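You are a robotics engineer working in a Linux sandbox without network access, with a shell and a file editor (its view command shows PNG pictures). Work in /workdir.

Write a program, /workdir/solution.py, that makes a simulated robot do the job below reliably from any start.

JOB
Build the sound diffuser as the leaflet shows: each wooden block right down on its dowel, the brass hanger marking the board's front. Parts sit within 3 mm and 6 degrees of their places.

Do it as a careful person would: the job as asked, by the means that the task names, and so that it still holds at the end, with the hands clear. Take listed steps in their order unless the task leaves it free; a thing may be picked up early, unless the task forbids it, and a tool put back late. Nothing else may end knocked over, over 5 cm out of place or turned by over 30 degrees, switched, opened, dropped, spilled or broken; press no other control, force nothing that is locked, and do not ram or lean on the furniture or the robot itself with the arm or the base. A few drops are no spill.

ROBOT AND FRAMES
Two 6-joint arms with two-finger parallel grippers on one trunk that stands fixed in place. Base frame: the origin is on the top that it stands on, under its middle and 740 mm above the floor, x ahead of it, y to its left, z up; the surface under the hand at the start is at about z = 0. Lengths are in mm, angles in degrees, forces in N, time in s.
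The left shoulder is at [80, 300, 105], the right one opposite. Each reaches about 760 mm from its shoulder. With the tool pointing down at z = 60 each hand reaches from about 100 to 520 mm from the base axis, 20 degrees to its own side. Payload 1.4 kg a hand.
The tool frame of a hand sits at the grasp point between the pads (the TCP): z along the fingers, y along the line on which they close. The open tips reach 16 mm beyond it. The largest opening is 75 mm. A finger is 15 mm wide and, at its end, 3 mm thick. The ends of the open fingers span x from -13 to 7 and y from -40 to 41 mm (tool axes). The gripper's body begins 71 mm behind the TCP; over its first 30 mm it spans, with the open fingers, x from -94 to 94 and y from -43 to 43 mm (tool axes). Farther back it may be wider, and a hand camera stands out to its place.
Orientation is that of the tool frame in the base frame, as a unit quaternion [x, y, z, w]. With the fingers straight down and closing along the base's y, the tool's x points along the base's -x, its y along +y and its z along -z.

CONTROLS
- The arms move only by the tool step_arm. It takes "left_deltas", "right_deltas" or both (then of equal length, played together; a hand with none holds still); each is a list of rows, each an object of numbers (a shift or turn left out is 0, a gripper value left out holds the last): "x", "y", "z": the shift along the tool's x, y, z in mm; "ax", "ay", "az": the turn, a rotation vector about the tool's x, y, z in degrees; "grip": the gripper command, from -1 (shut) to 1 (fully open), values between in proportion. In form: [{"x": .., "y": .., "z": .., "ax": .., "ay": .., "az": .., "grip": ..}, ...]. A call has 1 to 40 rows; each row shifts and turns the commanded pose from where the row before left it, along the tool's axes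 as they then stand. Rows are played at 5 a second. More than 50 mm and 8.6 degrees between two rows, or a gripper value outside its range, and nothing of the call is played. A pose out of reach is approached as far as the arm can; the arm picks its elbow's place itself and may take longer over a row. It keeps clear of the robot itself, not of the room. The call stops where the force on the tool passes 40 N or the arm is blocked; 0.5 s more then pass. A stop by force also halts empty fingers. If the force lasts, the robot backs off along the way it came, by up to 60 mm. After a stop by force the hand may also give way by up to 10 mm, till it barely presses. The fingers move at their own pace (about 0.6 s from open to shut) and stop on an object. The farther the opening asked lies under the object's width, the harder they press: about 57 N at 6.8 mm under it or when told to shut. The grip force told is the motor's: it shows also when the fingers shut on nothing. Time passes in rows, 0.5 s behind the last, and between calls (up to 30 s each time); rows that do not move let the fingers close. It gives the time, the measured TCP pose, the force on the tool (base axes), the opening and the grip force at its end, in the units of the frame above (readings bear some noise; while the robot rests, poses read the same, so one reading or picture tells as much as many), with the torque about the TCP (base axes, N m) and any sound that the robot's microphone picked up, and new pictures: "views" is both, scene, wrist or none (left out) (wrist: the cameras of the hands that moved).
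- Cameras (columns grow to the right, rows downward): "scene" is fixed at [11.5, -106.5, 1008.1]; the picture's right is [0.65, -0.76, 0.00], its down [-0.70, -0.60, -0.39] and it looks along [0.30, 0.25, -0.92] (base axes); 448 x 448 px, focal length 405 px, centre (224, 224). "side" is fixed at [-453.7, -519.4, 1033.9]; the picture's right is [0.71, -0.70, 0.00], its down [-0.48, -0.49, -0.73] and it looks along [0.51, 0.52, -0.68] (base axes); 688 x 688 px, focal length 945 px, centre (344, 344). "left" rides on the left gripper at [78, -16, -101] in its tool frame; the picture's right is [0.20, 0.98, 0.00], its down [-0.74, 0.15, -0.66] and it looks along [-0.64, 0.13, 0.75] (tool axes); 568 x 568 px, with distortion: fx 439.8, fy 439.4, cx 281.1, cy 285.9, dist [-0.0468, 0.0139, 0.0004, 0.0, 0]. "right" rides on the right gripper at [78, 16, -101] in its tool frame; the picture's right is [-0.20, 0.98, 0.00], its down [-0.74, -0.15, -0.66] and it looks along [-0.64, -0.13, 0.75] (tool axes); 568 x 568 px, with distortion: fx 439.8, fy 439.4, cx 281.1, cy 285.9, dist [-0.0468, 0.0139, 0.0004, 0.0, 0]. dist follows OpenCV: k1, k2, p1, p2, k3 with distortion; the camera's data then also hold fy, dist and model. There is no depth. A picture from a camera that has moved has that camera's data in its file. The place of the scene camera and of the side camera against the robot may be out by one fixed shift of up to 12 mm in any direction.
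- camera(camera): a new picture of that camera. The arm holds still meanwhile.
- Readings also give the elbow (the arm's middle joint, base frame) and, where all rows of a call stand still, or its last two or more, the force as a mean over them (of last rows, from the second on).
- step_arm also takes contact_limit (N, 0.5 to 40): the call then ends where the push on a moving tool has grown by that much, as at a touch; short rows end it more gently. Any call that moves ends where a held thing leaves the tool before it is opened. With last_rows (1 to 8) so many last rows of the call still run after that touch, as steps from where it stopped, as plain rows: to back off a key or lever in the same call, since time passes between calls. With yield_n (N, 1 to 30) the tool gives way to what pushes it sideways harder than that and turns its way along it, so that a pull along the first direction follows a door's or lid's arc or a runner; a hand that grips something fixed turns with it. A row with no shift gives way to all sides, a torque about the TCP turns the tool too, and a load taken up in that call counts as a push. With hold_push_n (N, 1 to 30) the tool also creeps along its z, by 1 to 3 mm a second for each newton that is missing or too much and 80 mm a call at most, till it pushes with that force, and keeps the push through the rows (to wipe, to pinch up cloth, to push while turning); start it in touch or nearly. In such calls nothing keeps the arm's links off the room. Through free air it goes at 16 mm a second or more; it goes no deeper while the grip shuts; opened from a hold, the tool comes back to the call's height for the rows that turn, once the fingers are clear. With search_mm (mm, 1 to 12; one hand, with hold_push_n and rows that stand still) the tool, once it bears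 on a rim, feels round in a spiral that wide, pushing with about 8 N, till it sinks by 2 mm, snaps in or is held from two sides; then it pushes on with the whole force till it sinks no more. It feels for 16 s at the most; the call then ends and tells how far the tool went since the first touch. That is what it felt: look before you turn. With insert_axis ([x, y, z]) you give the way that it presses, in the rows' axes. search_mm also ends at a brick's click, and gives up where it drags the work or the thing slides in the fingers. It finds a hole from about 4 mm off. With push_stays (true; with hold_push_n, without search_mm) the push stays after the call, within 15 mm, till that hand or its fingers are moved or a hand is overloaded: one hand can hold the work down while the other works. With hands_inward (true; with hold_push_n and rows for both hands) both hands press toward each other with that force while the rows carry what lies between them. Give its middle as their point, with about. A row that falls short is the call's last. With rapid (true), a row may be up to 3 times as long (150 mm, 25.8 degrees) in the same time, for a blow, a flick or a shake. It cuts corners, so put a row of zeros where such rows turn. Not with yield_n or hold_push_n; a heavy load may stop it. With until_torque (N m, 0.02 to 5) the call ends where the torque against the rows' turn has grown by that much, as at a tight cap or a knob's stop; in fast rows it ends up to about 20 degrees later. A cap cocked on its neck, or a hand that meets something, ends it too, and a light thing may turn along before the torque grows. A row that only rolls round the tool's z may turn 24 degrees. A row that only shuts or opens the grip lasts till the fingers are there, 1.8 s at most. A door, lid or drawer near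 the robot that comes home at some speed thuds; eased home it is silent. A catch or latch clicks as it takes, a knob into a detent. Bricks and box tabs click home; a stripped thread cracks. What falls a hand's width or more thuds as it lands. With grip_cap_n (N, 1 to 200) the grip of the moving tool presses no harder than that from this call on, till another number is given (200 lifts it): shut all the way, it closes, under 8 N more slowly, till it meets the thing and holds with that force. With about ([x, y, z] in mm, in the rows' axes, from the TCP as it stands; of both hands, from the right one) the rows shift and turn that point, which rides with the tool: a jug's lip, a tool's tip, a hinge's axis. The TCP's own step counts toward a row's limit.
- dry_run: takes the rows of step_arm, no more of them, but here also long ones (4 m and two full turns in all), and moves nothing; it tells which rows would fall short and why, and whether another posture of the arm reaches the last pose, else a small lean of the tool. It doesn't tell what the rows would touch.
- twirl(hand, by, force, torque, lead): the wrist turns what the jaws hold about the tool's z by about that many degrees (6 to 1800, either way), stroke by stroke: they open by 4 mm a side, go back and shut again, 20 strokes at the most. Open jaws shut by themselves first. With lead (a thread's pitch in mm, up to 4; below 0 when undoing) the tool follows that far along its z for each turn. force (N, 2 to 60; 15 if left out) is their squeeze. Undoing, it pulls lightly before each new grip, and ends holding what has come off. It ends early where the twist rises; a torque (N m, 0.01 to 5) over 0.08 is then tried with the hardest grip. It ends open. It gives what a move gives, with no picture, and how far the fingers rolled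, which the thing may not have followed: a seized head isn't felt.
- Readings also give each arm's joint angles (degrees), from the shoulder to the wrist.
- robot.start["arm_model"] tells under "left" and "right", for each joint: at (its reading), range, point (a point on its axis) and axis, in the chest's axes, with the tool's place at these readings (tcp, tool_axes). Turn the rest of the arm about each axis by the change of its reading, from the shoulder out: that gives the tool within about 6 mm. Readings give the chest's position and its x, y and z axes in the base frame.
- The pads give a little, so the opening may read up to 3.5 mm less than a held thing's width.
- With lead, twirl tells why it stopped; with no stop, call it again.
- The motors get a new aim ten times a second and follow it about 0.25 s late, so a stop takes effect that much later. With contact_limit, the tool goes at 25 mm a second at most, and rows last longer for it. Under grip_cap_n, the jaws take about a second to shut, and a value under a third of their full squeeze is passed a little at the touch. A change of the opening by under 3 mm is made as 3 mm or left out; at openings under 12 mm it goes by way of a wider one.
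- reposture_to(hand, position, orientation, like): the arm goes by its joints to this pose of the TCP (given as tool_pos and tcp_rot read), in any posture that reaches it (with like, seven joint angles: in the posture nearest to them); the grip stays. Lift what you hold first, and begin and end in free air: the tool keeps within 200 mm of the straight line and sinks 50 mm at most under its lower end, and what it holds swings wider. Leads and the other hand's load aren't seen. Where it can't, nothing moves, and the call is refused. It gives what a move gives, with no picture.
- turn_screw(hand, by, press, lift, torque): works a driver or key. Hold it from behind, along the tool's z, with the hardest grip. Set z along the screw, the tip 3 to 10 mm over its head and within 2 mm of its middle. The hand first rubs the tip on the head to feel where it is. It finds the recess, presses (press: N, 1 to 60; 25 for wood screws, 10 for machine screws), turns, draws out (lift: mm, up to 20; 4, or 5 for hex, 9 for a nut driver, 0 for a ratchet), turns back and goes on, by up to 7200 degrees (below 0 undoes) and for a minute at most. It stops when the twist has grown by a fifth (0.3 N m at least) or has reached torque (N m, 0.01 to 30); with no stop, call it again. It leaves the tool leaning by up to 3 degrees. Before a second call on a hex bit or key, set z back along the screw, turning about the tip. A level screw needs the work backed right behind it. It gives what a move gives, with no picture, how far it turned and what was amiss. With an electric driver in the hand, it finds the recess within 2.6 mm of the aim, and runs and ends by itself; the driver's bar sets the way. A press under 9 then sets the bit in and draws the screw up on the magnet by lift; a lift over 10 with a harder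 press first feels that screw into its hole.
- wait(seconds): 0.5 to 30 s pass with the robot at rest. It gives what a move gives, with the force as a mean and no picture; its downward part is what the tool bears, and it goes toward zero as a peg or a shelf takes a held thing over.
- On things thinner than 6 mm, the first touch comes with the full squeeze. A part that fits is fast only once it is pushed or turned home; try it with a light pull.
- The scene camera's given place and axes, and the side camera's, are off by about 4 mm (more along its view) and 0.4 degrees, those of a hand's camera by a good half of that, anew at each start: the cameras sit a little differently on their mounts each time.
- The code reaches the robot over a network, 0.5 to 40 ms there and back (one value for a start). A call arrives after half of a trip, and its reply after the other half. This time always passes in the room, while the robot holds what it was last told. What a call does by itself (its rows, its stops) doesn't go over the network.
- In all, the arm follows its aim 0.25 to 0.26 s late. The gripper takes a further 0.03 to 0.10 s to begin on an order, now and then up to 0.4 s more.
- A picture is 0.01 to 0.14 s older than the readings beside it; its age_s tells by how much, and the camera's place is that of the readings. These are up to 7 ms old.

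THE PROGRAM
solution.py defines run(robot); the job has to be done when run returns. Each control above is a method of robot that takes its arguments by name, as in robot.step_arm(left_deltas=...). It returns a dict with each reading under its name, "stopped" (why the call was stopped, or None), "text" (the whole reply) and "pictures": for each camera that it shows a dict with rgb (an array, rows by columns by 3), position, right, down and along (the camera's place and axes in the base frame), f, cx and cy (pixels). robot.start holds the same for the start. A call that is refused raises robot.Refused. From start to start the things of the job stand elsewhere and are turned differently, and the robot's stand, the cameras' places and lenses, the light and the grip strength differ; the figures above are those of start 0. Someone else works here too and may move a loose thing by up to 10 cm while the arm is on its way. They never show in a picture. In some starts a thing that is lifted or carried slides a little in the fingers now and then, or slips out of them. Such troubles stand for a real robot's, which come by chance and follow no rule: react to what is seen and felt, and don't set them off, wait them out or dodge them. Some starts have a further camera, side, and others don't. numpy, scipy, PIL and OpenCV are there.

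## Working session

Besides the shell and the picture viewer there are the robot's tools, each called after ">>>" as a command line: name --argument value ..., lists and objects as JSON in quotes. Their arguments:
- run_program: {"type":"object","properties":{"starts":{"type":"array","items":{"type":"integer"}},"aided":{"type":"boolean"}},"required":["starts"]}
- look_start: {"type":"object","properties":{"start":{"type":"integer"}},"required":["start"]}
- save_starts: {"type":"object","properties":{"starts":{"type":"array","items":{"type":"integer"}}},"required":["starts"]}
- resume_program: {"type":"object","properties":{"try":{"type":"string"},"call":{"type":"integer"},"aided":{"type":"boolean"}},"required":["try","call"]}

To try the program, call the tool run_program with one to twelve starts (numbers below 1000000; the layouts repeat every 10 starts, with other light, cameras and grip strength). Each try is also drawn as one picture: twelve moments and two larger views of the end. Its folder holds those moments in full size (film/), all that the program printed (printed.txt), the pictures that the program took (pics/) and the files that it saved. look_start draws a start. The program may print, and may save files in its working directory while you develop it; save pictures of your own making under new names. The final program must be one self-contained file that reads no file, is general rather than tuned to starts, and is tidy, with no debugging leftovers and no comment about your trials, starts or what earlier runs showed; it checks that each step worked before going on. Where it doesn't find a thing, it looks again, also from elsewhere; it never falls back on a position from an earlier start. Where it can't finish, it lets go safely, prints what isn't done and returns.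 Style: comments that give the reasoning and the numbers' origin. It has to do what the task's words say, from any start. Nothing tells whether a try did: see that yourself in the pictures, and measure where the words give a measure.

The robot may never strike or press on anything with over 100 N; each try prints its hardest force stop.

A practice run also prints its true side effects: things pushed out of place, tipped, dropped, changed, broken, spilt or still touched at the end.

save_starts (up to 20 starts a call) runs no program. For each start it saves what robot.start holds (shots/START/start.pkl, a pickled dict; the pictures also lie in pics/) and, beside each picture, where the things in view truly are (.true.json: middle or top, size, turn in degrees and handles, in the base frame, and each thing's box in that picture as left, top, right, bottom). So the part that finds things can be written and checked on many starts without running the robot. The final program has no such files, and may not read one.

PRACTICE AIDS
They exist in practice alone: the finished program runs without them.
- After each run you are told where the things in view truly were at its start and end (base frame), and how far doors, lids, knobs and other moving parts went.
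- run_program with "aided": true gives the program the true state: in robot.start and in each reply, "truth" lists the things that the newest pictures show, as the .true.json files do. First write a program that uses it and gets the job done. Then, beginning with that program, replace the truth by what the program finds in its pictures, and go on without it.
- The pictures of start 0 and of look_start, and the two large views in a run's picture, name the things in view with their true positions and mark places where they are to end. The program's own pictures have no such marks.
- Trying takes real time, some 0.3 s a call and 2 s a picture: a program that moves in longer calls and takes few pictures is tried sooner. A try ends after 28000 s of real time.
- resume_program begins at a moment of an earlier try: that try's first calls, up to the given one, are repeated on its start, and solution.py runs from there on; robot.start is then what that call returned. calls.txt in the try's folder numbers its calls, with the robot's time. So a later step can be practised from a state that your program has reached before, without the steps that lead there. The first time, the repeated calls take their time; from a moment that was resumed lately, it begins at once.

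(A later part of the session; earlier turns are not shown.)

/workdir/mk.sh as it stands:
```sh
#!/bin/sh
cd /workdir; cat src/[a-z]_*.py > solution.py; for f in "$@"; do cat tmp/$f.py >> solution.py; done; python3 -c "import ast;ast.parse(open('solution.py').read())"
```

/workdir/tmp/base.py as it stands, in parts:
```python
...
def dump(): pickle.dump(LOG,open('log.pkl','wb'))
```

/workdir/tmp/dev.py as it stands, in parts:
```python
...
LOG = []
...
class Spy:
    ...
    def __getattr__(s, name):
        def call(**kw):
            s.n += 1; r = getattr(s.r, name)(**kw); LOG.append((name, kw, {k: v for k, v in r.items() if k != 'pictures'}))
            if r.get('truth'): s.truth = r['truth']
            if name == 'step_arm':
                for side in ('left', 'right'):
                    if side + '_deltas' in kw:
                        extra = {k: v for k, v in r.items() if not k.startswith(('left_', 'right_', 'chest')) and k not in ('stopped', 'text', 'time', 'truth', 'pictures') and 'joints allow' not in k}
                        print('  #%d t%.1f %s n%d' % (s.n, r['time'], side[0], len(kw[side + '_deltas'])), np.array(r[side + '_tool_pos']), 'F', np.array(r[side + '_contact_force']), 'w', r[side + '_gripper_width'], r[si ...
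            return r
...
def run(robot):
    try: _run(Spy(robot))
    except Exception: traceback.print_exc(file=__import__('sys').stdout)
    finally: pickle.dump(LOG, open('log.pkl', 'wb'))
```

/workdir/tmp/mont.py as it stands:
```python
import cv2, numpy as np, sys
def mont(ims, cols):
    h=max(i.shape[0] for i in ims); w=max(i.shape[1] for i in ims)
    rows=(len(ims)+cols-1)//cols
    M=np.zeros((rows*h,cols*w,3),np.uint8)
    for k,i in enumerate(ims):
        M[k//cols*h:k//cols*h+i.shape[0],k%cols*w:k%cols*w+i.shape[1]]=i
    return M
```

```bash
cd /workdir; cat src/g_bench.py
```

```text
# --------------------------------------------------------------------------------------
# What is known to be on the table, and keeping that up to date
# --------------------------------------------------------------------------------------
LOOSE = spread((2, 2, 0.2), (0.2, 0.2, 3))          # doubt of a block seen before
SEATED = spread((0.3, 0.3, 0.3), (0.3, 0.3, 1.5))   # of one on its dowel, against the board
BOARD_DOUBT = spread((0.4, 0.4, 0.1), (0.05, 0.05, 0.2))
IN_HAND = ((2, 0.6, 2), (0.6, 4, 0.6))              # the pads fix y, and turns about x and z


class Bench:
    def __init__(self, robot):
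        self.robot = robot
        self.arms = [Arm(robot, side) for side in ("left", "right")]
        self.board = self.leaflet = None
        self.blocks = []
        # The trunk stands on the origin and each arm on a foot round its swivel.
        self.fixtures = [Body(np.eye(4), [((-50, -50, 0), (50, 50, 60)), ((-35, -35, 0), (35, 35, 400))])]
        self.fixtures += [Body(pose(position=arm.chain.points[0] * (1, 1, 0)),
                               [((-45, -45, 0), (45, 45, 140))]) for arm in self.arms]

    def standing(self):
        held = [arm.load for arm in self.arms]
        return [block for block in self.blocks if block not in held]

    def seated(self):
        return [block for block in self.standing() if block.cell]

    def clearance(self, points, but=()):
        """The least distance from the points to the table and to anything on it."""
        low, high, least = points.min(0), points.max(0), points[:, 2].min()
        for body in [self.board, self.leaflet, *self.fixtures, *self.standing()]:
            if body and body not in but and body.distance((low + high) / 2) < length(high - low) / 2 + least:
                least = min(least, body.distance(points).min())
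        return least

    def hand_clearance(self, tool, opening, but=()):
        points = apply(tool, Fingers(opening).skin())
        dowels = apply(self.board.pose, [cell_middle(cell, DOWEL_TOP - DOWEL_RADIUS) for cell in self.board.plan])
        tips = points[points[:, 2] < DOWEL_TOP + 15]
        to_dowels = length(tips[:, None] - dowels).min(initial=np.inf) - DOWEL_RADIUS
        return min(self.clearance(points, but), to_dowels)

    def free_spots(self):
        """Places where a block could be set down, the best for both arms first."""
        spots = lattice(((150, -240), (460, 260)), 20, 0)
        room = np.min([body.distance(spots + (0, 0, 12)) for body in
                       [self.board, self.leaflet, *self.fixtures, *self.standing()]], axis=0)
        reach = np.max([length((spots - arm.chain.points[0])[:, :2]) for arm in self.arms], axis=0)
        merit, chosen = np.minimum(room, 75) - 0.4 * np.maximum(reach, 360), []
        for index in np.argsort(-merit):
            if room[index] > 45 and all(length(spots[index] - spot) > 35 for spot in chosen):
                chosen.append(spots[index])
        return chosen

    # ----- the fixed camera -----
    def survey(self):
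        view = View(self.robot.camera(camera="scene")["pictures"]["scene"])
        shares = view.colour_shares()
        if self.board is None:
            self.board = Board(find_board(view, shares))
            self.leaflet, self.board.plan = read_leaflet(view, shares)
        self.blocks = [block for block in self.blocks if block.cell]
        for colour in ("red", "blue", "white", "black"):
            count = list(self.board.plan.values()).count(colour) - sum(block.colour == colour for block in self.blocks)
            self.blocks += find_blocks(view, shares, colour, count,
                                       [self.board, self.leaflet, *self.fixtures, *self.blocks])

    # ----- the hands' cameras -----
    def measure_load(self, arm, view):
        """Finds how the held block sits in the fingers, and masks it out of the view."""
        block, tool = arm.load, arm.pose
        block.pose, block.doubt = tool @ arm.grasp, spread(*IN_HAND, tool[:3, :3])
        samples = fit(view, FIXED, [block], (10, 7, 5, 3, 2, 2), [self.board, *self.seated()])
        arm.load_samples = samples
        count, share = samples.support(0)
        if share < 0.35:
            raise Trouble(f"the {block.colour} block is not seen in the fingers")
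        arm.grasp = inverse(tool) @ block.pose
        hull = np.ones_like(view.clear)
        view.cover(hull, block.corners(), 0)
        return cv2.erode(hull, np.ones((7, 7), np.uint8))

    def look(self, arm, anchor):
        """Takes a picture and fixes the hand against the anchor, a block or the board."""
        view = arm.picture()
        if arm.load:
            view.clear *= self.measure_load(arm, view)
        expected, _, covariance = arm.expectation()
        near = [block for block in self.standing()
                if block.cell or length(block.pose[:3, 3] - view.eye) < 330]
        bodies = [self.board, *near]
        self.board.doubt = BOARD_DOUBT
        for block in near:
            block.doubt = SEATED if block.cell else LOOSE
        before = [body.pose for body in bodies]
        priors = [expected] + [self.board.seat(body.cell) @ body.quarter if body.base else body.pose for body in bodies]
        group = [body for body in bodies if anchor in (body, body.base)] if anchor else bodies
        others = [body for body in bodies if body not in group]
        start, best = view.pose, None
        for attempt in self.first_guesses(view, group, others, arm.calibrated):
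            view.pose = attempt
            for body, frame in zip(bodies, before):
                body.pose = frame
            samples = fit(view, np.linalg.cholesky(covariance), bodies, (8, 6, 4, 3, 2, 2), [self.leaflet], priors)
            chosen = np.isin(samples.owners, [bodies.index(body) for body in group])
            share = samples.agree[chosen].sum() / max(20, chosen.sum())
            if best is None or share > best[0]:
                best = share, samples, view.pose, [body.pose for body in bodies]
            if share > 0.6:
                break
        share, samples, view.pose, after = best
        self.last = view, samples, share
        for index, body in enumerate(bodies):
            count, support = samples.support(index)
            keep = share > 0.4 and (body.base or body is self.board or (count > 15 and support > 0.45))
            body.pose = after[index] if keep else before[index]
        if share > 0.4:
            arm.learn(view.pose, samples.covariance[:6, :6])
        elif anchor:
            raise Trouble("it is not where it was")
        if arm.load:
            arm.load.pose = arm.pose @ arm.grasp
        return view

    @staticmethod
    def first_guesses(view, group, others, calibrated):
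        """Camera poses from which to start a fit: as expected, then as a wide search finds."""
        start, found = view.pose, []
        if calibrated:
            yield start
        middle = group[0].pose[:3, 3]
        for yaw, height in itertools.product(range(-6, 7, 3) if calibrated else range(-8, 9, 2),
                                             (0,) if calibrated else (-10, 0, 10)):
            view.pose = pose(about_z(yaw) @ start[:3, :3],
                             middle + about_z(yaw) @ (start[:3, 3] - middle) + (0, 0, height))
            score, shift = view.best_shift(view.samples(group, others), 30 if calibrated else 70)
            ray = view.ray(view.project(middle) + shift)
            seen = view.eye + ray * (middle[2] - view.eye[2]) / ray[2]
            found.append((score, shifted(view.pose, middle - seen)))
        for _, frame in sorted(found, key=lambda pair: -pair[0])[:4]:
            yield frame
```

```bash
cd /workdir; cat src/h_job.py
```

```text
# --------------------------------------------------------------------------------------
# Moving blocks
# --------------------------------------------------------------------------------------
APPROACH_OPENING, RELEASE_OPENING = SIDE + 15, SIDE + 11
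PAD_MIDDLE = np.array([-3.0, 0.0, 8.0])     # in the tool's frame
TIP = grid((-5, 6.5), (0,), (15.5,))
LEANS, DEPTHS = (0, 8, 16, 24, 32), (16, 26, 36)
HOVER = 20.0
TOUCH = 18.0
DOWEL = DOWEL_TOP - FLOOR
NUDGES = np.array([(0, 0, 0), (0, 0, 0), (1, 0, 0), (-1, 0, 0), (0, 1, 0), (0, -1, 0)])

Stop = namedtuple("Stop", "frame lift opening block cell ease", defaults=(None, None, 0))
Move = namedtuple("Move", "merit arm grasp source target")


def grasp_on(height, lean, depth):
    """The tool's pose in a block's frame, with the tips depth under the block's top."""
    rotation = leaning(0, lean)
    z = height / 2 - depth - (TIP @ rotation.T)[:, 2].min()
    return pose(rotation, (-(rotation @ PAD_MIDDLE)[0], 0, z))


def quarters(frame):
    return [frame @ pose(about_z(90 * k)) for k in range(4)]


def upright(frame):
    return pose(about_z(yaw_of(frame)), frame[:3, 3])


class Job:
    def __init__(self, robot):
        self.bench = Bench(robot)
        self.arms = self.bench.arms

    # ----- getting about -----
    def travel(self, arm, goal, opening=None):
        """Up over everything, across by the joints, and down to the goal."""
        bench, skin = self.bench, arm.skin()
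        floor = max([HEIGHT["black"]] + [block.corners()[:, 2].max() for block in bench.seated()]) + 14

        def climb(tool):
            poses = [tool]
            while apply(poses[-1], skin)[:, 2].min() < floor - 1:
                lack = floor - apply(poses[-1], skin)[:, 2].min()
                poses.append(arm.leaned_into_reach(raised(poses[-1], min(20, lack))))
            return [arm.angles_for(tool) for tool in poses]

        for _ in range(4):
            up, down = climb(arm.pose), climb(goal)[::-1]
            across = np.linspace(up[-1], down[0], 2 + int(abs(up[-1] - down[0]).max() / 0.08))
            if min(bench.clearance(apply(arm.tool_at(angles), skin)) for angles in across) > 9:
                break
            floor += 15
        else:
            raise Trouble("no free way")
        stopped = arm.follow([*up[1:], *across[1:], *down[1:]], opening=opening)
        arm.parked = False
        if stopped:
            raise Trouble(f"stopped on the way: {stopped}")

    def park(self, arm):
        if not arm.parked:
            self.travel(arm, pose(leaning(25 * arm.sign, 5), (280, 400 * arm.sign, 155)))
            arm.parked = True

    def calibrate(self, arm):
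        board = self.bench.board
        for yaw, lean, height in ((-45, 10, 150), (0, 10, 135), (-90, 5, 135)):
            rotation = leaning(yaw * arm.sign, lean)
            back = about_z(yaw * arm.sign) @ (40 + 2.2 * lean, 0, 0)
            goal = arm.leaned_into_reach(pose(rotation, board.pose[:3, 3] - back + (0, 0, height)))
            self.travel(arm, goal)
            self.bench.look(arm, board)
            arm.calibrated = True

    # ----- planning -----
    def ease(self, arm, tool, lift, opening, but):
        """How comfortably the hand works at this pose and up to lift above it; None if not."""
        slack = np.degrees(arm.slack(raised(tool, lift)).min())
        slack = min(slack, np.degrees(arm.slack(tool).min())) if slack > 0 else slack
        room = self.bench.hand_clearance(tool, opening, but) if slack > 0 else 0
        return min(slack, 8) / 3 + min(room, 12) if room > 3 else None

    def best_stop(self, arm, grasp, stops):
        """The stop, turned by the quarter that suits this grasp best; None if none does."""
        options = []
        for stop in stops:
            for frame in quarters(stop.frame):
                ease = self.ease(arm, frame @ grasp, stop.lift, stop.opening, [stop.block])
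                if ease is not None:
                    options.append(stop._replace(frame=frame, ease=ease))
        return max(options, key=lambda stop: stop.ease, default=None)

    def best_move(self, arms, sources, targets):
        """The easiest way to take a block from one of the sources to one of the targets."""
        moves, height = [], sources[0].block.height
        depths = [depth for depth in DEPTHS if depth < height - 8]
        for arm, lean, depth in itertools.product(arms, LEANS, depths):
            grasp = grasp_on(height, lean, depth)
            source = self.best_stop(arm, grasp, [stop._replace(lift=depth + HOVER) for stop in sources])
            target = source and self.best_stop(arm, grasp, targets)
            if target:
                merit = source.ease + target.ease + 0.15 * depth - 0.01 * (lean - 6) ** 2
                moves.append(Move(merit, arm, grasp, source._replace(lift=depth + HOVER), target))
        return max(moves, key=lambda move: move.merit, default=None)

    def seats(self, colour):
        board, taken = self.bench.board, [block.cell for block in self.bench.seated()]
        return [Stop(board.seat(cell), self.levels(cell)[0] + 8, RELEASE_OPENING, None, cell)
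                for cell in board.plan if board.plan[cell] == colour and cell not in taken]

    def plan(self, colour):
        """The next move toward seating a block of this colour."""
        bench, seats = self.bench, self.seats(colour)
        blocks = [block for block in bench.blocks if block.colour == colour and not block.cell]
        if not blocks:
            raise Trouble(f"no {colour} block is found")
        sources = [Stop(block.pose, 0, APPROACH_OPENING, block) for block in blocks]
        move = self.best_move(self.arms, sources, seats)
        if move:
            return move
        # No hand reaches both a block and its place: hand it over by way of the table.
        for spot in bench.free_spots()[:12]:
            frame = pose(position=spot + (0, 0, HEIGHT[colour] / 2))
            if self.best_move(self.arms, [Stop(frame, 0, APPROACH_OPENING, blocks[0])], seats):
                move = self.best_move(self.arms, sources, [Stop(frame, HOVER, RELEASE_OPENING)])
                if move:
                    return move
        raise Trouble(f"no {colour} block can be taken to its place")

    # ----- handling -----
    def pick(self, arm, grasp, source):
        bench, block = self.bench, source.block
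        block.pose = source.frame
        self.travel(arm, raised(block.pose @ grasp, source.lift), APPROACH_OPENING)
        for _ in range(3):
            bench.look(arm, block)
            goal = upright(block.pose) @ grasp
            miss = twist_between(goal, arm.pose)
            if length(miss[:2]) < 9 and length(miss[3:]) < np.radians(5):
                break
            arm.line(raised(goal, source.lift))
        arm.settle(raised(goal, source.lift - HOVER + 6), 2.5)
        if arm.line(goal, contact_limit=TOUCH) or not arm.settle(goal, 1.5, 4):
            raise Trouble("the fingers met something on the way down")
        arm.grip(0)
        if abs(arm.opening - SIDE + 1) > 3:
            raise Trouble("the fingers did not close on the block")
        arm.load, arm.grasp = block, inverse(arm.pose) @ block.pose
        arm.grasp[1, 3] = 0

    def release(self, arm):
        arm.grip(RELEASE_OPENING)
        block, arm.load = arm.load, None
        block.pose = arm.pose @ arm.grasp
        tips = apply(arm.pose, TIP)[:, 2].min()
        arm.line(raised(arm.pose, block.corners()[:, 2].max() + 12 - tips))
        return block

    def set_down(self, arm, frame):
        self.travel(arm, raised(frame, HOVER) @ inverse(arm.grasp))
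        self.bench.look(arm, None)
        arm.settle(raised(frame, 5) @ inverse(arm.grasp), 3)
        arm.line(raised(frame, -4) @ inverse(arm.grasp), speed=10)
        self.bench.look(arm, self.release(arm))

    def neighbours(self, cell):
        return [block for block in self.bench.seated()
                if abs(np.subtract(block.cell, cell)).max() == 1]

    def levels(self, cell):
        """The heights over the floor at which a block going into this cell meets something."""
        return sorted({block.height for block in self.neighbours(cell)} | {DOWEL}, reverse=True)

    def berth(self, seat, block, cell, level):
        """The sideways shift that gives the neighbours' tops at this level the widest berth.

        It may bring the block against a taller neighbour, whose side then guides it.
        """
        shifts = grid(*[np.linspace(-3, 3, 13)] * 2, (0,)) @ seat[:3, :3].T
        outline = apply(seat, square_ring(SIDE / 2, -block.height / 2 + level - 3))
        merit = -0.25 * length(shifts)
        for other in self.neighbours(cell):
            gap = other.distance(shifts[:, None] + outline).min(1)
            if other.height > level:
                merit += 3 * np.minimum(gap - 0.2, 0)
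            elif other.height == level:
                merit += np.minimum(gap, 3.5)
        return shifts[merit.argmax()] * (level > DOWEL)

    def seat(self, arm, cell, frame):
        bench, block, board = self.bench, arm.load, self.bench.board
        quarter = inverse(board.seat(cell)) @ frame
        to_foot = pose(position=(0, 0, -block.height / 2))

        def tool_for(height, shift=0):
            return raised(shifted(board.seat(cell) @ quarter, shift), height) @ inverse(arm.grasp)

        def miss():
            return twist_between(arm.pose @ arm.grasp @ to_foot, board.seat(cell) @ quarter @ to_foot)

        levels = self.levels(cell)
        self.travel(arm, tool_for(levels[0] + 14, self.berth(frame, block, cell, levels[0])))
        bench.look(arm, board)
        seen_at = miss()[2]
        for level in levels:
            for attempt, nudge in enumerate(NUDGES):
                shift = self.berth(board.seat(cell), block, cell, level) + nudge
                slop = 0.8 if level == DOWEL else 1.2
                arm.settle(tool_for(level + 5, shift), slop, 3, arm.grasp @ to_foot)
                if attempt or seen_at - level > 30:
                    bench.look(arm, board)
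                    seen_at = miss()[2]
                    shift = self.berth(board.seat(cell), block, cell, level) + nudge
                    arm.settle(tool_for(level + 5, shift), slop, 3, arm.grasp @ to_foot)
                self.report("over", level, shift, miss())
                arm.line(tool_for(level - 8, shift), speed=8)
                self.report("in", level, miss())
                if miss()[2] < level - 3:
                    break
            else:
                raise Trouble("the block does not go in")
        for push in (4, 10, 16):
            arm.line(tool_for(-push), speed=8)
            self.report("press", push, miss(), arm.force)
            if miss()[2] < 0.8:
                break
        block.cell, block.base, block.quarter = cell, board, quarter
        self.release(arm)
        block.pose = board.seat(cell) @ quarter
        bench.look(arm, board)
        self.report("seated", [twist_between(inverse(board.seat(b.cell) @ b.quarter) @ b.pose, np.eye(4))[5] * 57.3 // 0.1 / 10 for b in bench.seated()])

    def report(self, *words):
        pass

    def carry_out(self, move):
        arm = move.arm
        for other in self.arms:
            if other is not arm:
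                self.park(other)
        if not arm.calibrated:
            self.calibrate(arm)
        self.pick(arm, move.grasp, move.source)
        if move.target.cell:
            self.seat(arm, move.target.cell, move.target.frame)
        else:
            self.set_down(arm, move.target.frame)

    def recover(self):
        for arm in self.arms:
            if arm.load and arm.opening > SIDE - 5:
                arm.line(arm.leaned_into_reach(raised(arm.pose, 30)))
                spot = self.bench.free_spots()[0]
                frame = pose(about_z(yaw_of(arm.pose @ arm.grasp)), spot + (0, 0, arm.load.height / 2))
                self.set_down(arm, frame)
            arm.load = None
            arm.grip(APPROACH_OPENING)
            self.park(arm)
        self.bench.survey()

    def build(self):
        bench = self.bench
        for arm in self.arms:
            self.park(arm)
        bench.survey()
        troubles = 0
        for colour in HEIGHT:
            while self.seats(colour) and troubles < 4:
                try:
                    move = self.plan(colour)
                    self.report(colour, move.arm.side, round(move.merit, 1), move.grasp[:3, 3], move.source.frame[:2, 3], move.target.cell)
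                    self.carry_out(move)
                except Trouble as trouble:
                    print("TROUBLE", trouble)
                    troubles += 1
                    self.recover()
        for arm in self.arms:
            self.park(arm)


def run(robot):
    Job(robot).build()
```

```bash
cd /workdir/tmp; cat lib.py replay.py t14.py; ls; ls ../runs; ls ../runs/006_start8 | head -30
```

```text
import glob,pickle,json,time,sys
sys.path.insert(0,'/workdir/tmp')
exec(compile('\n'.join(open(f).read() for f in sorted(glob.glob('/workdir/src/[a-z]_*.py'))),'src','exec'))
from mont import mont
np.set_printoptions(precision=2,suppress=True,linewidth=200)
def draw(view,S,z=2):
    im=cv2.resize((255*(view.rgb[...,::-1].clip(0,255)/255)**.7).astype(np.uint8),None,fx=z,fy=z,interpolation=cv2.INTER_CUBIC)
    for c in cv2.findContours(cv2.resize(view.clear,None,fx=z,fy=z,interpolation=0),cv2.RETR_LIST,cv2.CHAIN_APPROX_SIMPLE)[0]: cv2.polylines(im,[c],True,(255,128,0),1)
    for s in (S if isinstance(S,list) else [S]):
      for u,g in zip(s.pixels,s.agree):
        cv2.circle(im,tuple((((u+.5)*z-.5)*16).round().astype(int)),int(11*z),(0,255,0) if g>.4 else (0,0,255) if g<.1 else (0,255,255),-1,cv2.LINE_AA,4)
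    return im
def truth_bodies(th):
    b=[t for t in th if 'board' in t['name']][0];R=about_z(b['yaw']+90)
    out=[Board(pose(R,np.array(b['centre'])*[1,1,0]+R@[11,0,0]))]
    out[0].plan=TRUEPLAN
    for t in th:
        if 'block' in t['name']:
            c=t['name'].split()[0];out.append(Block(c,pose(about_z(t['yaw']),[*t['centre'][:2],t['centre'][2] if t['foot_top_z'][0]>1 else HEIGHT[c]/2])))
    return out
TRUEPLAN={(r,c):dict(K='black',R='red',B='blue',W='white')[ch] for r,row in enumerate(['KRBW','WB.K','RKWB','.WBR']) for c,ch in enumerate(row) if ch!='.'}
import pickle,json,glob,cv2,numpy as np
class Replay:
    class Refused(Exception): pass
    class End(BaseException): pass
    def __init__(s,d,upto=10**9):
        s.d=d;s.L=pickle.load(open(d+'/log.pkl','rb'));s.n=0;s.start=s.L[0][2];s.upto=upto;s.q=sorted(glob.glob(d+'/pics/*.png'),key=lambda f:int(f.split('/')[-1].split('_')[0]));s.q=[f for f in s.q if '/000_' not in f]
    def pics(s,name):
        out={}
        for f in [s.q.pop(0)] if name=='camera' else []:
            j=json.load(open(f[:-3]+'json'));j['rgb']=cv2.imread(f)[...,::-1].copy();out[f[:-4].split('_')[-1]]=j
        return out
    def __getattr__(s,name):
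        def call(**kw):
            s.n+=1
            if s.n>s.upto or s.n>=len(s.L): raise s.End()
            n,k,r=s.L[s.n]
            if n!=name: print('diverged at',s.n,name,n);raise s.End()
            return dict(r,pictures=s.pics(name))
        return call
from lib import *
class R: pass
for i in range(int(sys.argv[1]),int(sys.argv[2])):
    r=R();r.start=st=pickle.load(open(f'/workdir/shots/{i}/start.pkl','rb'));J=Job(r);b=J.bench
    B=truth_bodies(json.load(open(f'/workdir/shots/{i}/pics/000_scene.true.json'))['things'])
    v=View(st['pictures']['scene']);b.leaflet=read_leaflet(v,v.colour_shares())[0];b.board=B[0];b.blocks=B[1:]
    rng=np.random.default_rng(i)
    for a in J.arms: a.errors[:6]=np.radians(rng.normal(0,1,6)*[.7,.7,.7,1.5,1.5,1.5])
    out=[];t=time.time()
    for c in HEIGHT:
        while J.seats(c):
            try: m=J.plan(c)
            except Trouble as e:
                k=[x for x in b.blocks if x.colour==c and not x.cell]
                out.append('!!'+c+str([x.pose[:2,3].round() for x in k]))
                for x,s in zip(k,J.seats(c)): x.cell=s.cell;x.pose=s.frame
                break
            x=m.source.block;x.pose=m.target.frame;x.cell=m.target.cell
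            out.append('%s%s%d/%d(%.0f,%.0f)%s'%(c[0] if c!='black' else 'k',m.arm.side[0].upper(),round(np.degrees(np.arcsin(m.grasp[0,2]))),m.source.lift-20,m.source.ease,m.target.ease,'' if x.cell else '>%s'%x.pose[:2,3]))
    print(i,len(B)-1,'%.0fs'%(time.time()-t),' '.join(out))
__pycache__
a.png
a_geom.py
base.py
base2.py
dev.py
fit0.py
fit_003_start8.pkl
fit_003b.pkl
gr.py
kin.py
lib.py
m1.py
m2.py
m3.py
m4.py
m5.py
mont.py
o1
o2
rect.py
replay.py
scene_a.png
scene_poses.pkl
side_a.png
side_b.png
t1.py
t10.py
t11.py
t12.py
t13.py
t14.py
t2.py
t3.py
t4.py
t5.py
t6.py
t7.py
t8.py
t9.py
trk.py
002_start0
003_start8
006_start8
calls.txt
film
film.png
log.pkl
look005.jpg
look007.jpg
look009.jpg
look011.jpg
look014.jpg
look016.jpg
look022.jpg
look027.jpg
look029.jpg
look031.jpg
look034.jpg
look037.jpg
look042.jpg
look044.jpg
look046.jpg
look048.jpg
look050.jpg
look052.jpg
look054.jpg
look057.jpg
look060.jpg
look065.jpg
look067.jpg
look069.jpg
look071.jpg
look073.jpg
```

View /workdir/start0/pics/000_side.png

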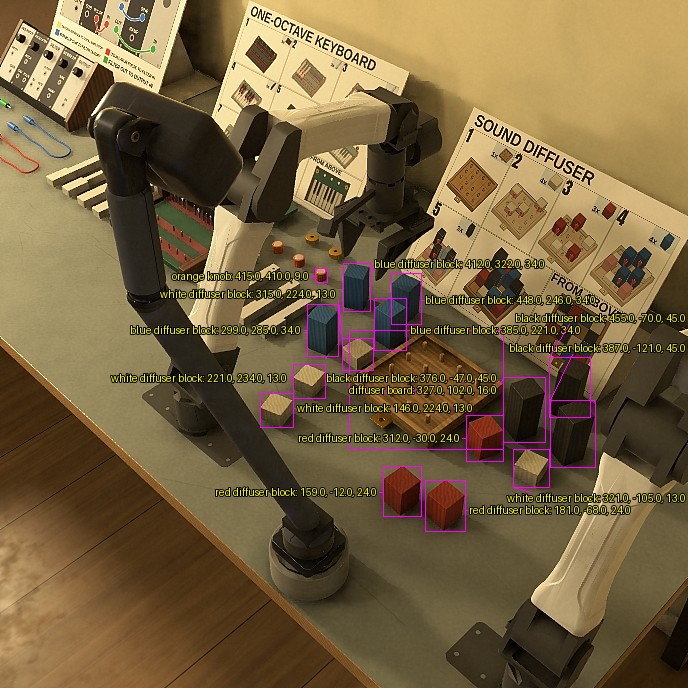

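```bash
cd /workdir; python3 - <<'E'
s=open('tmp/dev.py').read()
s=s.replace("r['stopped'] or ''","(r['stopped'] or '')[:70]")
s=s.replace("    finally: pickle.dump(LOG, open('log.pkl', 'wb'))","    finally: pickle.dump(LOG, open('log.pkl', 'wb')); print('\\n' * 3 + '.' * 1500)")
open('tmp/dev.py','w').write(s)
E
./mk.sh dev
```

```text
(no output)
```

>>> run_program --starts '[1,2,3,4]' --aided true

```text
start 1: the program ran to its end; ended at 495 s after 368 calls; force stops 0; side effects: none; picture: runs/007_start1/film.png
truly, at the start (base frame, mm): diffuser board middle [368.0, 74.0, 16.0], turned -96.0 degrees; white diffuser block middle [222.0, 121.0, 13.0], turned -65.0 degrees; white diffuser block middle [138.0, 47.0, 13.0], turned -126.0 degrees; white diffuser block middle [184.0, 249.0, 13.0], turned -100.0 degrees; red diffuser block middle [167.0, -32.0, 24.0], turned -110.0 degrees; white diffuser block middle [275.0, 210.0, 13.0], turned -65.0 degrees; red diffuser block middle [332.0, -57.0, 24.0], turned -94.0 degrees; blue diffuser block middle [320.0, 290.0, 34.0], turned -78.0 degrees; red diffuser block middle [262.0, -119.0, 24.0], turned -64.0 degrees; blue diffuser block middle [378.0, 226.0, 34.0], turned -106.0 degrees; black diffuser block middle [400.0, -63.0, 45.0], turned -95.0 degrees; blue diffuser block middle [447.0, 287.0, 34.0], turned -112.0 degrees; black diffuser block middle [385.0, -124.0, 45.0], turned -79.0 degrees; blue diffuser block middle [455.0, 221.0, 34.0], turned -92.0 degrees; black diffuser block middle [456.0, -105.0, 45.0], turned -91.0 degrees; orange knob middle [415.0, 410.0, 9.0], turned -180.0 degrees
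truly, at the end (base frame, mm): diffuser board middle [368.0, 74.0, 16.0], turned -96.0 degrees; white diffuser block middle [359.0, 57.0, 31.0], turned -7.0 degrees; white diffuser block middle [327.0, 97.0, 31.0], turned -96.0 degrees; white diffuser block middle [427.0, 13.0, 31.0], turned 84.0 degrees; red diffuser block middle [319.0, 25.0, 42.0], turned -6.0 degrees; white diffuser block middle [403.0, 125.0, 31.0], turned -96.0 degrees; red diffuser block middle [367.0, 129.0, 42.0], turned -96.0 degrees; blue diffuser block middle [399.0, 89.0, 52.0], turned -97.0 degrees; red diffuser block middle [435.0, 85.0, 42.0], turned -6.0 degrees; blue diffuser block middle [431.0, 49.0, 52.0], turned -96.0 degrees; black diffuser block middle [439.0, 121.0, 63.0], turned -96.0 degrees; blue diffuser block middle [355.0, 21.0, 52.0], turned 174.0 degrees; black diffuser block middle [391.0, 17.0, 63.0], turned -96.0 degrees; blue diffuser block middle [323.0, 61.0, 52.0], turned 175.0 degrees; black diffuser block middle [363.0, 93.0, 63.0], turned -96.0 degrees; white piano key middle [304.0, 422.0, 8.0], turned -89.0 degrees
.3  98.5 122.4] F [-2.8  1.5 -2.7] w 34.2 50.9   
  #362 t486.5 l n1 [360.9  99.1 119.6] F [1.1 0.5 0.8] w 34.2 51.7   
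    over 13.100000000000001 [0. 0. 0.] [-0.4 -0.2 17.3  0.  -0.  -0.3]
  #363 t487.6 l n3 [360.5  99.3 106.9] F [ 1.2 -1.2  1.2] w 34.2 51.1   
    in 13.100000000000001 [-1.1  0.1  4.5 -0.   0.2  0. ]
  #364 t488.6 l n2 [360.6  99.2 102.6] F [ 0.6 -1.1  3.7] w 34.2 51.1   
    press 4 [-0.8 -0.2  0.3 -0.1  0.1  0. ] [ 0.6 -1.1  3.7]
  #365 t490.4 l n1 [360.1  98.9 102.8] F [ 0.   0.  -0.5] w 46.2 0.1   
  #366 t491.6 l n3 [363.6  98.6 130.2] F [-0.7  0.  -0.4] w 46.2 0.0   
  #367 look board 0.79 jump [ 0.  -0.  -0.1 -0.   0.   0. ] cpu 0.5
    seated [np.float64(-0.1), np.float64(-0.2), np.float64(-0.2), np.float64(0.0), np.float64(0.3), np.float64(-0.1), np.float64(0.0), np.float64(1.3), np.float64(-0.4), np.float64(-0.2), np.float64(-0.3), np.float64(0.2), np.float64(0.6), np.float64(-0.3)]
  #368 t495.2 l n12 [283.1 392.7 155.6] F [3.2 0.  0.4] w 46.2 0.1   



............................................................................................................................................................................................................................................................................................................................................................................................................................................................................................................................................................................................................................................................................................................................................................................................................................................................................................................................................................................................................................................................................................................................................................................................................................................................................................................................................................................................................................................................................................................................................................

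start 2: the program ran to its end; ended at 461 s after 340 calls; force stops 0; side effects: none; picture: runs/007_start2/film.png
truly, at the start (base frame, mm): diffuser board middle [376.0, 98.0, 16.0], turned -95.0 degrees; white diffuser block middle [260.0, 233.0, 13.0], turned -91.0 degrees; white diffuser block middle [160.0, 62.0, 13.0], turned -158.0 degrees; white diffuser block middle [178.0, 196.0, 13.0], turned -52.0 degrees; red diffuser block middle [153.0, -9.0, 24.0], turned -90.0 degrees; white diffuser block middle [315.0, 221.0, 13.0], turned -87.0 degrees; red diffuser block middle [320.0, -36.0, 24.0], turned -104.0 degrees; blue diffuser block middle [331.0, 274.0, 34.0], turned -99.0 degrees; red diffuser block middle [297.0, -120.0, 24.0], turned -67.0 degrees; blue diffuser block middle [396.0, 236.0, 34.0], turned -97.0 degrees; black diffuser block middle [375.0, -66.0, 45.0], turned -87.0 degrees; blue diffuser block middle [441.0, 320.0, 34.0], turned -124.0 degrees; black diffuser block middle [385.0, -163.0, 45.0], turned -113.0 degrees; blue diffuser block middle [460.0, 238.0, 34.0], turned -87.0 degrees; black diffuser block middle [437.0, -102.0, 45.0], turned -104.0 degrees; orange knob middle [415.0, 410.0, 9.0], turned -180.0 degrees
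truly, at the end (base frame, mm): diffuser board middle [376.0, 98.0, 16.0], turned -95.0 degrees; white diffuser block middle [410.0, 149.0, 31.0], turned 175.0 degrees; white diffuser block middle [368.0, 80.0, 31.0], turned -95.0 degrees; white diffuser block middle [334.0, 119.0, 31.0], turned -95.0 degrees; red diffuser block middle [329.0, 47.0, 42.0], turned 85.0 degrees; white diffuser block middle [437.0, 38.0, 31.0], turned -95.0 degrees; red diffuser block middle [443.0, 111.0, 42.0], turned -95.0 degrees; blue diffuser block middle [407.0, 114.0, 52.0], turned 175.0 degrees; red diffuser block middle [374.0, 153.0, 42.0], turned -5.0 degrees; blue diffuser block middle [365.0, 44.0, 52.0], turned -4.0 degrees; black diffuser block middle [401.0, 41.0, 63.0], turned -5.0 degrees; blue diffuser block middle [331.0, 83.0, 52.0], turned 86.0 degrees; black diffuser block middle [371.0, 116.0, 63.0], turned 176.0 degrees; blue diffuser block middle [440.0, 74.0, 52.0], turned -95.0 degrees; black diffuser block middle [446.0, 146.0, 63.0], turned 175.0 degrees; white piano key middle [307.0, 371.0, 8.0], turned -91.0 degrees
 149.  120.2] F [ 0.7 -0.5 -0.2] w 34.2 58.1   
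  #334 t452.6 l n1 [440.5 149.  120.2] F [ 1.1 -0.3 -1. ] w 34.2 58.1   
    over 13.100000000000001 [0. 0. 0.] [-0.1  0.5 16.1  0.2  0.1  0.1]
  #335 t453.6 l n2 [440.8 148.5 110.7] F [ 2.8 -0.1 -0.2] w 34.2 57.9   
    in 13.100000000000001 [ 0.3 -0.3  6.6 -0.1  0.1  0.1]
  #336 t454.5 l n2 [440.2 147.9 103.7] F [ 2.6 -1.7  3.8] w 34.2 57.3   
    press 4 [-0.1 -0.9 -0.4 -0.1 -0.   0. ] [ 2.6 -1.7  3.8]
  #337 t456.3 l n1 [440.6 148.5 103.8] F [-0.3  0.2  0.2] w 46.2 0.1   
  #338 t457.4 l n2 [441.6 149.  130.4] F [ 6.2 -2.9  3.2] w 46.2 0.1   
  #339 look board 0.71 jump [-0.4 -0.3 -0.7  0.   0.1 -0. ] cpu 0.5
    seated [np.float64(-0.1), np.float64(0.1), np.float64(-0.1), np.float64(-0.1), np.float64(0.1), np.float64(-0.1), np.float64(-0.1), np.float64(0.0), np.float64(-0.1), np.float64(0.0), np.float64(-0.1), np.float64(0.3), np.float64(0.0), np.float64(0.4)]
  #340 t460.7 l n11 [291.7 389.7 154.7] F [1.3 0.6 0. ] w 46.2 0.2   



.........................................................................................................................................................................................................................................................................................................................................................................................................................................................................................................................................................................................................................................................................................................................................................................................................................................................................................................................................................................................................................................................................................................................................................................................................................................................................................................................................................................................................................................................................................................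...................................................

start 3: the program ran to its end; ended at 432 s after 331 calls; force stops 0; side effects: none; picture: runs/007_start3/film.png
truly, at the start (base frame, mm): diffuser board middle [311.0, 87.0, 16.0], turned -93.0 degrees; white diffuser block middle [207.0, 224.0, 13.0], turned -88.0 degrees; white diffuser block middle [160.0, -4.0, 13.0], turned -110.0 degrees; white diffuser block middle [114.0, 155.0, 13.0], turned -128.0 degrees; red diffuser block middle [161.0, -72.0, 24.0], turned -74.0 degrees; white diffuser block middle [265.0, 232.0, 13.0], turned -79.0 degrees; red diffuser block middle [303.0, -53.0, 24.0], turned -97.0 degrees; blue diffuser block middle [328.0, 313.0, 34.0], turned -98.0 degrees; red diffuser block middle [311.0, -162.0, 24.0], turned -99.0 degrees; blue diffuser block middle [388.0, 211.0, 34.0], turned -99.0 degrees; black diffuser block middle [380.0, -37.0, 45.0], turned -97.0 degrees; blue diffuser block middle [428.0, 306.0, 34.0], turned -67.0 degrees; black diffuser block middle [384.0, -151.0, 45.0], turned -86.0 degrees; blue diffuser block middle [443.0, 211.0, 34.0], turned -86.0 degrees; black diffuser block middle [458.0, 20.0, 45.0], turned -100.0 degrees; orange knob middle [415.0, 410.0, 9.0], turned -180.0 degrees
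truly, at the end (base frame, mm): diffuser board middle [311.0, 87.0, 16.0], turned -93.0 degrees; white diffuser block middle [343.0, 139.0, 31.0], turned -94.0 degrees; white diffuser block middle [268.0, 108.0, 31.0], turned -3.0 degrees; white diffuser block middle [372.0, 28.0, 31.0], turned -93.0 degrees; red diffuser block middle [264.0, 35.0, 42.0], turned -94.0 degrees; white diffuser block middle [302.0, 69.0, 31.0], turned -93.0 degrees; red diffuser block middle [377.0, 101.0, 42.0], turned -93.0 degrees; blue diffuser block middle [266.0, 71.0, 52.0], turned 87.0 degrees; red diffuser block middle [307.0, 142.0, 42.0], turned -3.0 degrees; blue diffuser block middle [375.0, 65.0, 52.0], turned -3.0 degrees; black diffuser block middle [337.0, 31.0, 63.0], turned -93.0 degrees; blue diffuser block middle [341.0, 103.0, 52.0], turned -94.0 degrees; black diffuser block middle [305.0, 105.0, 63.0], turned -3.0 degrees; blue diffuser block middle [300.0, 33.0, 52.0], turned -94.0 degrees; black diffuser block middle [379.0, 137.0, 63.0], turned -93.0 degrees; white piano key middle [304.0, 422.0, 8.0], turned -89.0 degrees
    over 13.100000000000001 [0. 0. 0.] [-0.7 -0.2 16.  -0.5  0.3  0.2]
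  #325 t421.6 r n2 [301.6 100.9 118.6] F [6.  7.4 1.8] w 34.4 50.6   
    in 13.100000000000001 [ 0.1  1.2  6.1  0.4 -0.2 -0.2]
  #326 t422.7 r n2 [301.1 101.  114. ] F [4.1 5.1 3.7] w 34.4 51.0   
    press 4 [-0.3  1.3  1.6  0.5 -0.3 -0.1] [4.1 5.1 3.7]
  #327 t423.7 r n2 [301.8 100.9 113. ] F [2.8 2.6 9.5] w 34.4 50.9   
    press 10 [ 0.6  1.3  0.6  0.6 -0.4 -0.2] [2.8 2.6 9.5]
  #328 t425.0 r n1 [301.5 100.2 113.5] F [-0.6 -0.2  0.3] w 46.2 0.0   
  #329 t426.2 r n3 [301.6 100.  132.6] F [-4.3 -6.2 -3.8] w 46.2 0.0   
  #330 look board 0.77 jump [ 0.6 -0.2  0.3  0.  -0.  -0.1] cpu 0.6
    seated [np.float64(0.1), np.float64(0.0), np.float64(0.0), np.float64(0.3), np.float64(-0.5), np.float64(-0.1), np.float64(0.1), np.float64(0.6), np.float64(-0.1), np.float64(0.0), np.float64(0.0), np.float64(-0.6), np.float64(-0.1), np.float64(0.7)]
  #331 t431.7 r n21 [ 283.8 -395.3  159.3] F [3.6 0.2 2.8] w 46.2 0.0   



................................................................................................................................................................................................................................................................................................................................................................................................................................................................................................................................................................................................................................................................................................................................................................................................................................................................................................................................................................................................................................................................................................................................................................................................................................................................................................................................................................................................................................................................................................................................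............................

start 4: the program ran to its end; ended at 434 s after 331 calls; force stops 0; side effects: none; picture: runs/007_start4/film.png
truly, at the start (base frame, mm): diffuser board middle [349.0, 94.0, 16.0], turned -89.0 degrees; white diffuser block middle [227.0, 212.0, 13.0], turned -83.0 degrees; white diffuser block middle [215.0, -39.0, 13.0], turned -90.0 degrees; white diffuser block middle [237.0, 306.0, 13.0], turned -77.0 degrees; red diffuser block middle [150.0, -73.0, 24.0], turned -95.0 degrees; white diffuser block middle [283.0, 222.0, 13.0], turned -81.0 degrees; red diffuser block middle [311.0, -51.0, 24.0], turned -85.0 degrees; blue diffuser block middle [314.0, 297.0, 34.0], turned -86.0 degrees; red diffuser block middle [272.0, -125.0, 24.0], turned -99.0 degrees; blue diffuser block middle [404.0, 227.0, 34.0], turned -90.0 degrees; black diffuser block middle [383.0, -54.0, 45.0], turned -70.0 degrees; blue diffuser block middle [418.0, 289.0, 34.0], turned -69.0 degrees; black diffuser block middle [395.0, -138.0, 45.0], turned -64.0 degrees; blue diffuser block middle [459.0, 231.0, 34.0], turned -89.0 degrees; black diffuser block middle [453.0, -31.0, 45.0], turned -125.0 degrees; orange knob middle [415.0, 410.0, 9.0], turned -180.0 degrees
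truly, at the end (base frame, mm): diffuser board middle [348.0, 94.0, 16.0], turned -90.0 degrees; white diffuser block middle [342.0, 76.0, 31.0], turned -178.0 degrees; white diffuser block middle [305.0, 112.0, 31.0], turned -90.0 degrees; white diffuser block middle [414.0, 41.0, 31.0], turned -179.0 degrees; red diffuser block middle [305.0, 39.0, 42.0], turned 91.0 degrees; white diffuser block middle [377.0, 149.0, 31.0], turned -89.0 degrees; red diffuser block middle [414.0, 113.0, 42.0], turned -89.0 degrees; blue diffuser block middle [377.0, 113.0, 52.0], turned -89.0 degrees; red diffuser block middle [341.0, 148.0, 42.0], turned 0.0 degrees; blue diffuser block middle [341.0, 40.0, 52.0], turned -89.0 degrees; black diffuser block middle [378.0, 40.0, 63.0], turned 1.0 degrees; blue diffuser block middle [305.0, 76.0, 52.0], turned -179.0 degrees; black diffuser block middle [341.0, 112.0, 63.0], turned -90.0 degrees; blue diffuser block middle [414.0, 77.0, 52.0], turned -90.0 degrees; black diffuser block middle [413.0, 149.0, 63.0], turned -90.0 degrees; white piano key middle [304.0, 422.0, 8.0], turned -89.0 degrees
9   
  #325 look board 0.72 jump [-0.  -0.3 -0.2 -0.   0.  -0. ] cpu 0.6 load 51 0.89 [ 8.3  0.  41.6 -0.1 16.9 -0.2]
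    over 13.100000000000001 [0. 0. 0.] [-0.6 -0.3 18.1 -0.2  0.3 -0.1]
  #326 t426.7 l n3 [335.6 109.9 111.4] F [ 3.1 -2.1  0.9] w 34.2 54.1   
    in 13.100000000000001 [-0.9  0.7  4.8  0.1  0.4  0.1]
  #327 t427.6 l n2 [335.5 109.  107. ] F [ 1.  -3.   3.9] w 34.2 53.5   
    press 4 [-0.8 -0.3  0.4  0.   0.3 -0. ] [ 1.  -3.   3.9]
  #328 t429.2 l n1 [335.5 109.3 107.1] F [ 1.   0.1 -0.3] w 46.2 0.0   
  #329 t430.4 l n3 [337.1 108.2 131.6] F [-1.7  1.  -1.2] w 46.2 0.1   
  #330 look board 0.75 jump [ 0.2 -0.1 -0.2 -0.  -0.  -0. ] cpu 0.6
    seated [np.float64(-0.1), np.float64(0.0), np.float64(-0.5), np.float64(0.1), np.float64(-0.2), np.float64(-0.1), np.float64(0.6), np.float64(0.0), np.float64(0.1), np.float64(0.1), np.float64(-0.9), np.float64(0.5), np.float64(-0.8), np.float64(-0.1)]
  #331 t433.8 l n11 [289.  404.2 157.9] F [ 0.9 -0.5  0.3] w 46.2 0.2   



............................................................................................................................................................................................................................................................................................................................................................................................................................................................................................................................................................................................................................................................................................................................................................................................................................................................................................................................................................................................................................................................................................................................................................................................................................................................................................................................................................................................................................................................................................................................................................
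```

```bash
ls /workdir/runs
```

```text
002_start0
003_start8
006_start8
007_start1
007_start2
007_start3
007_start4
```

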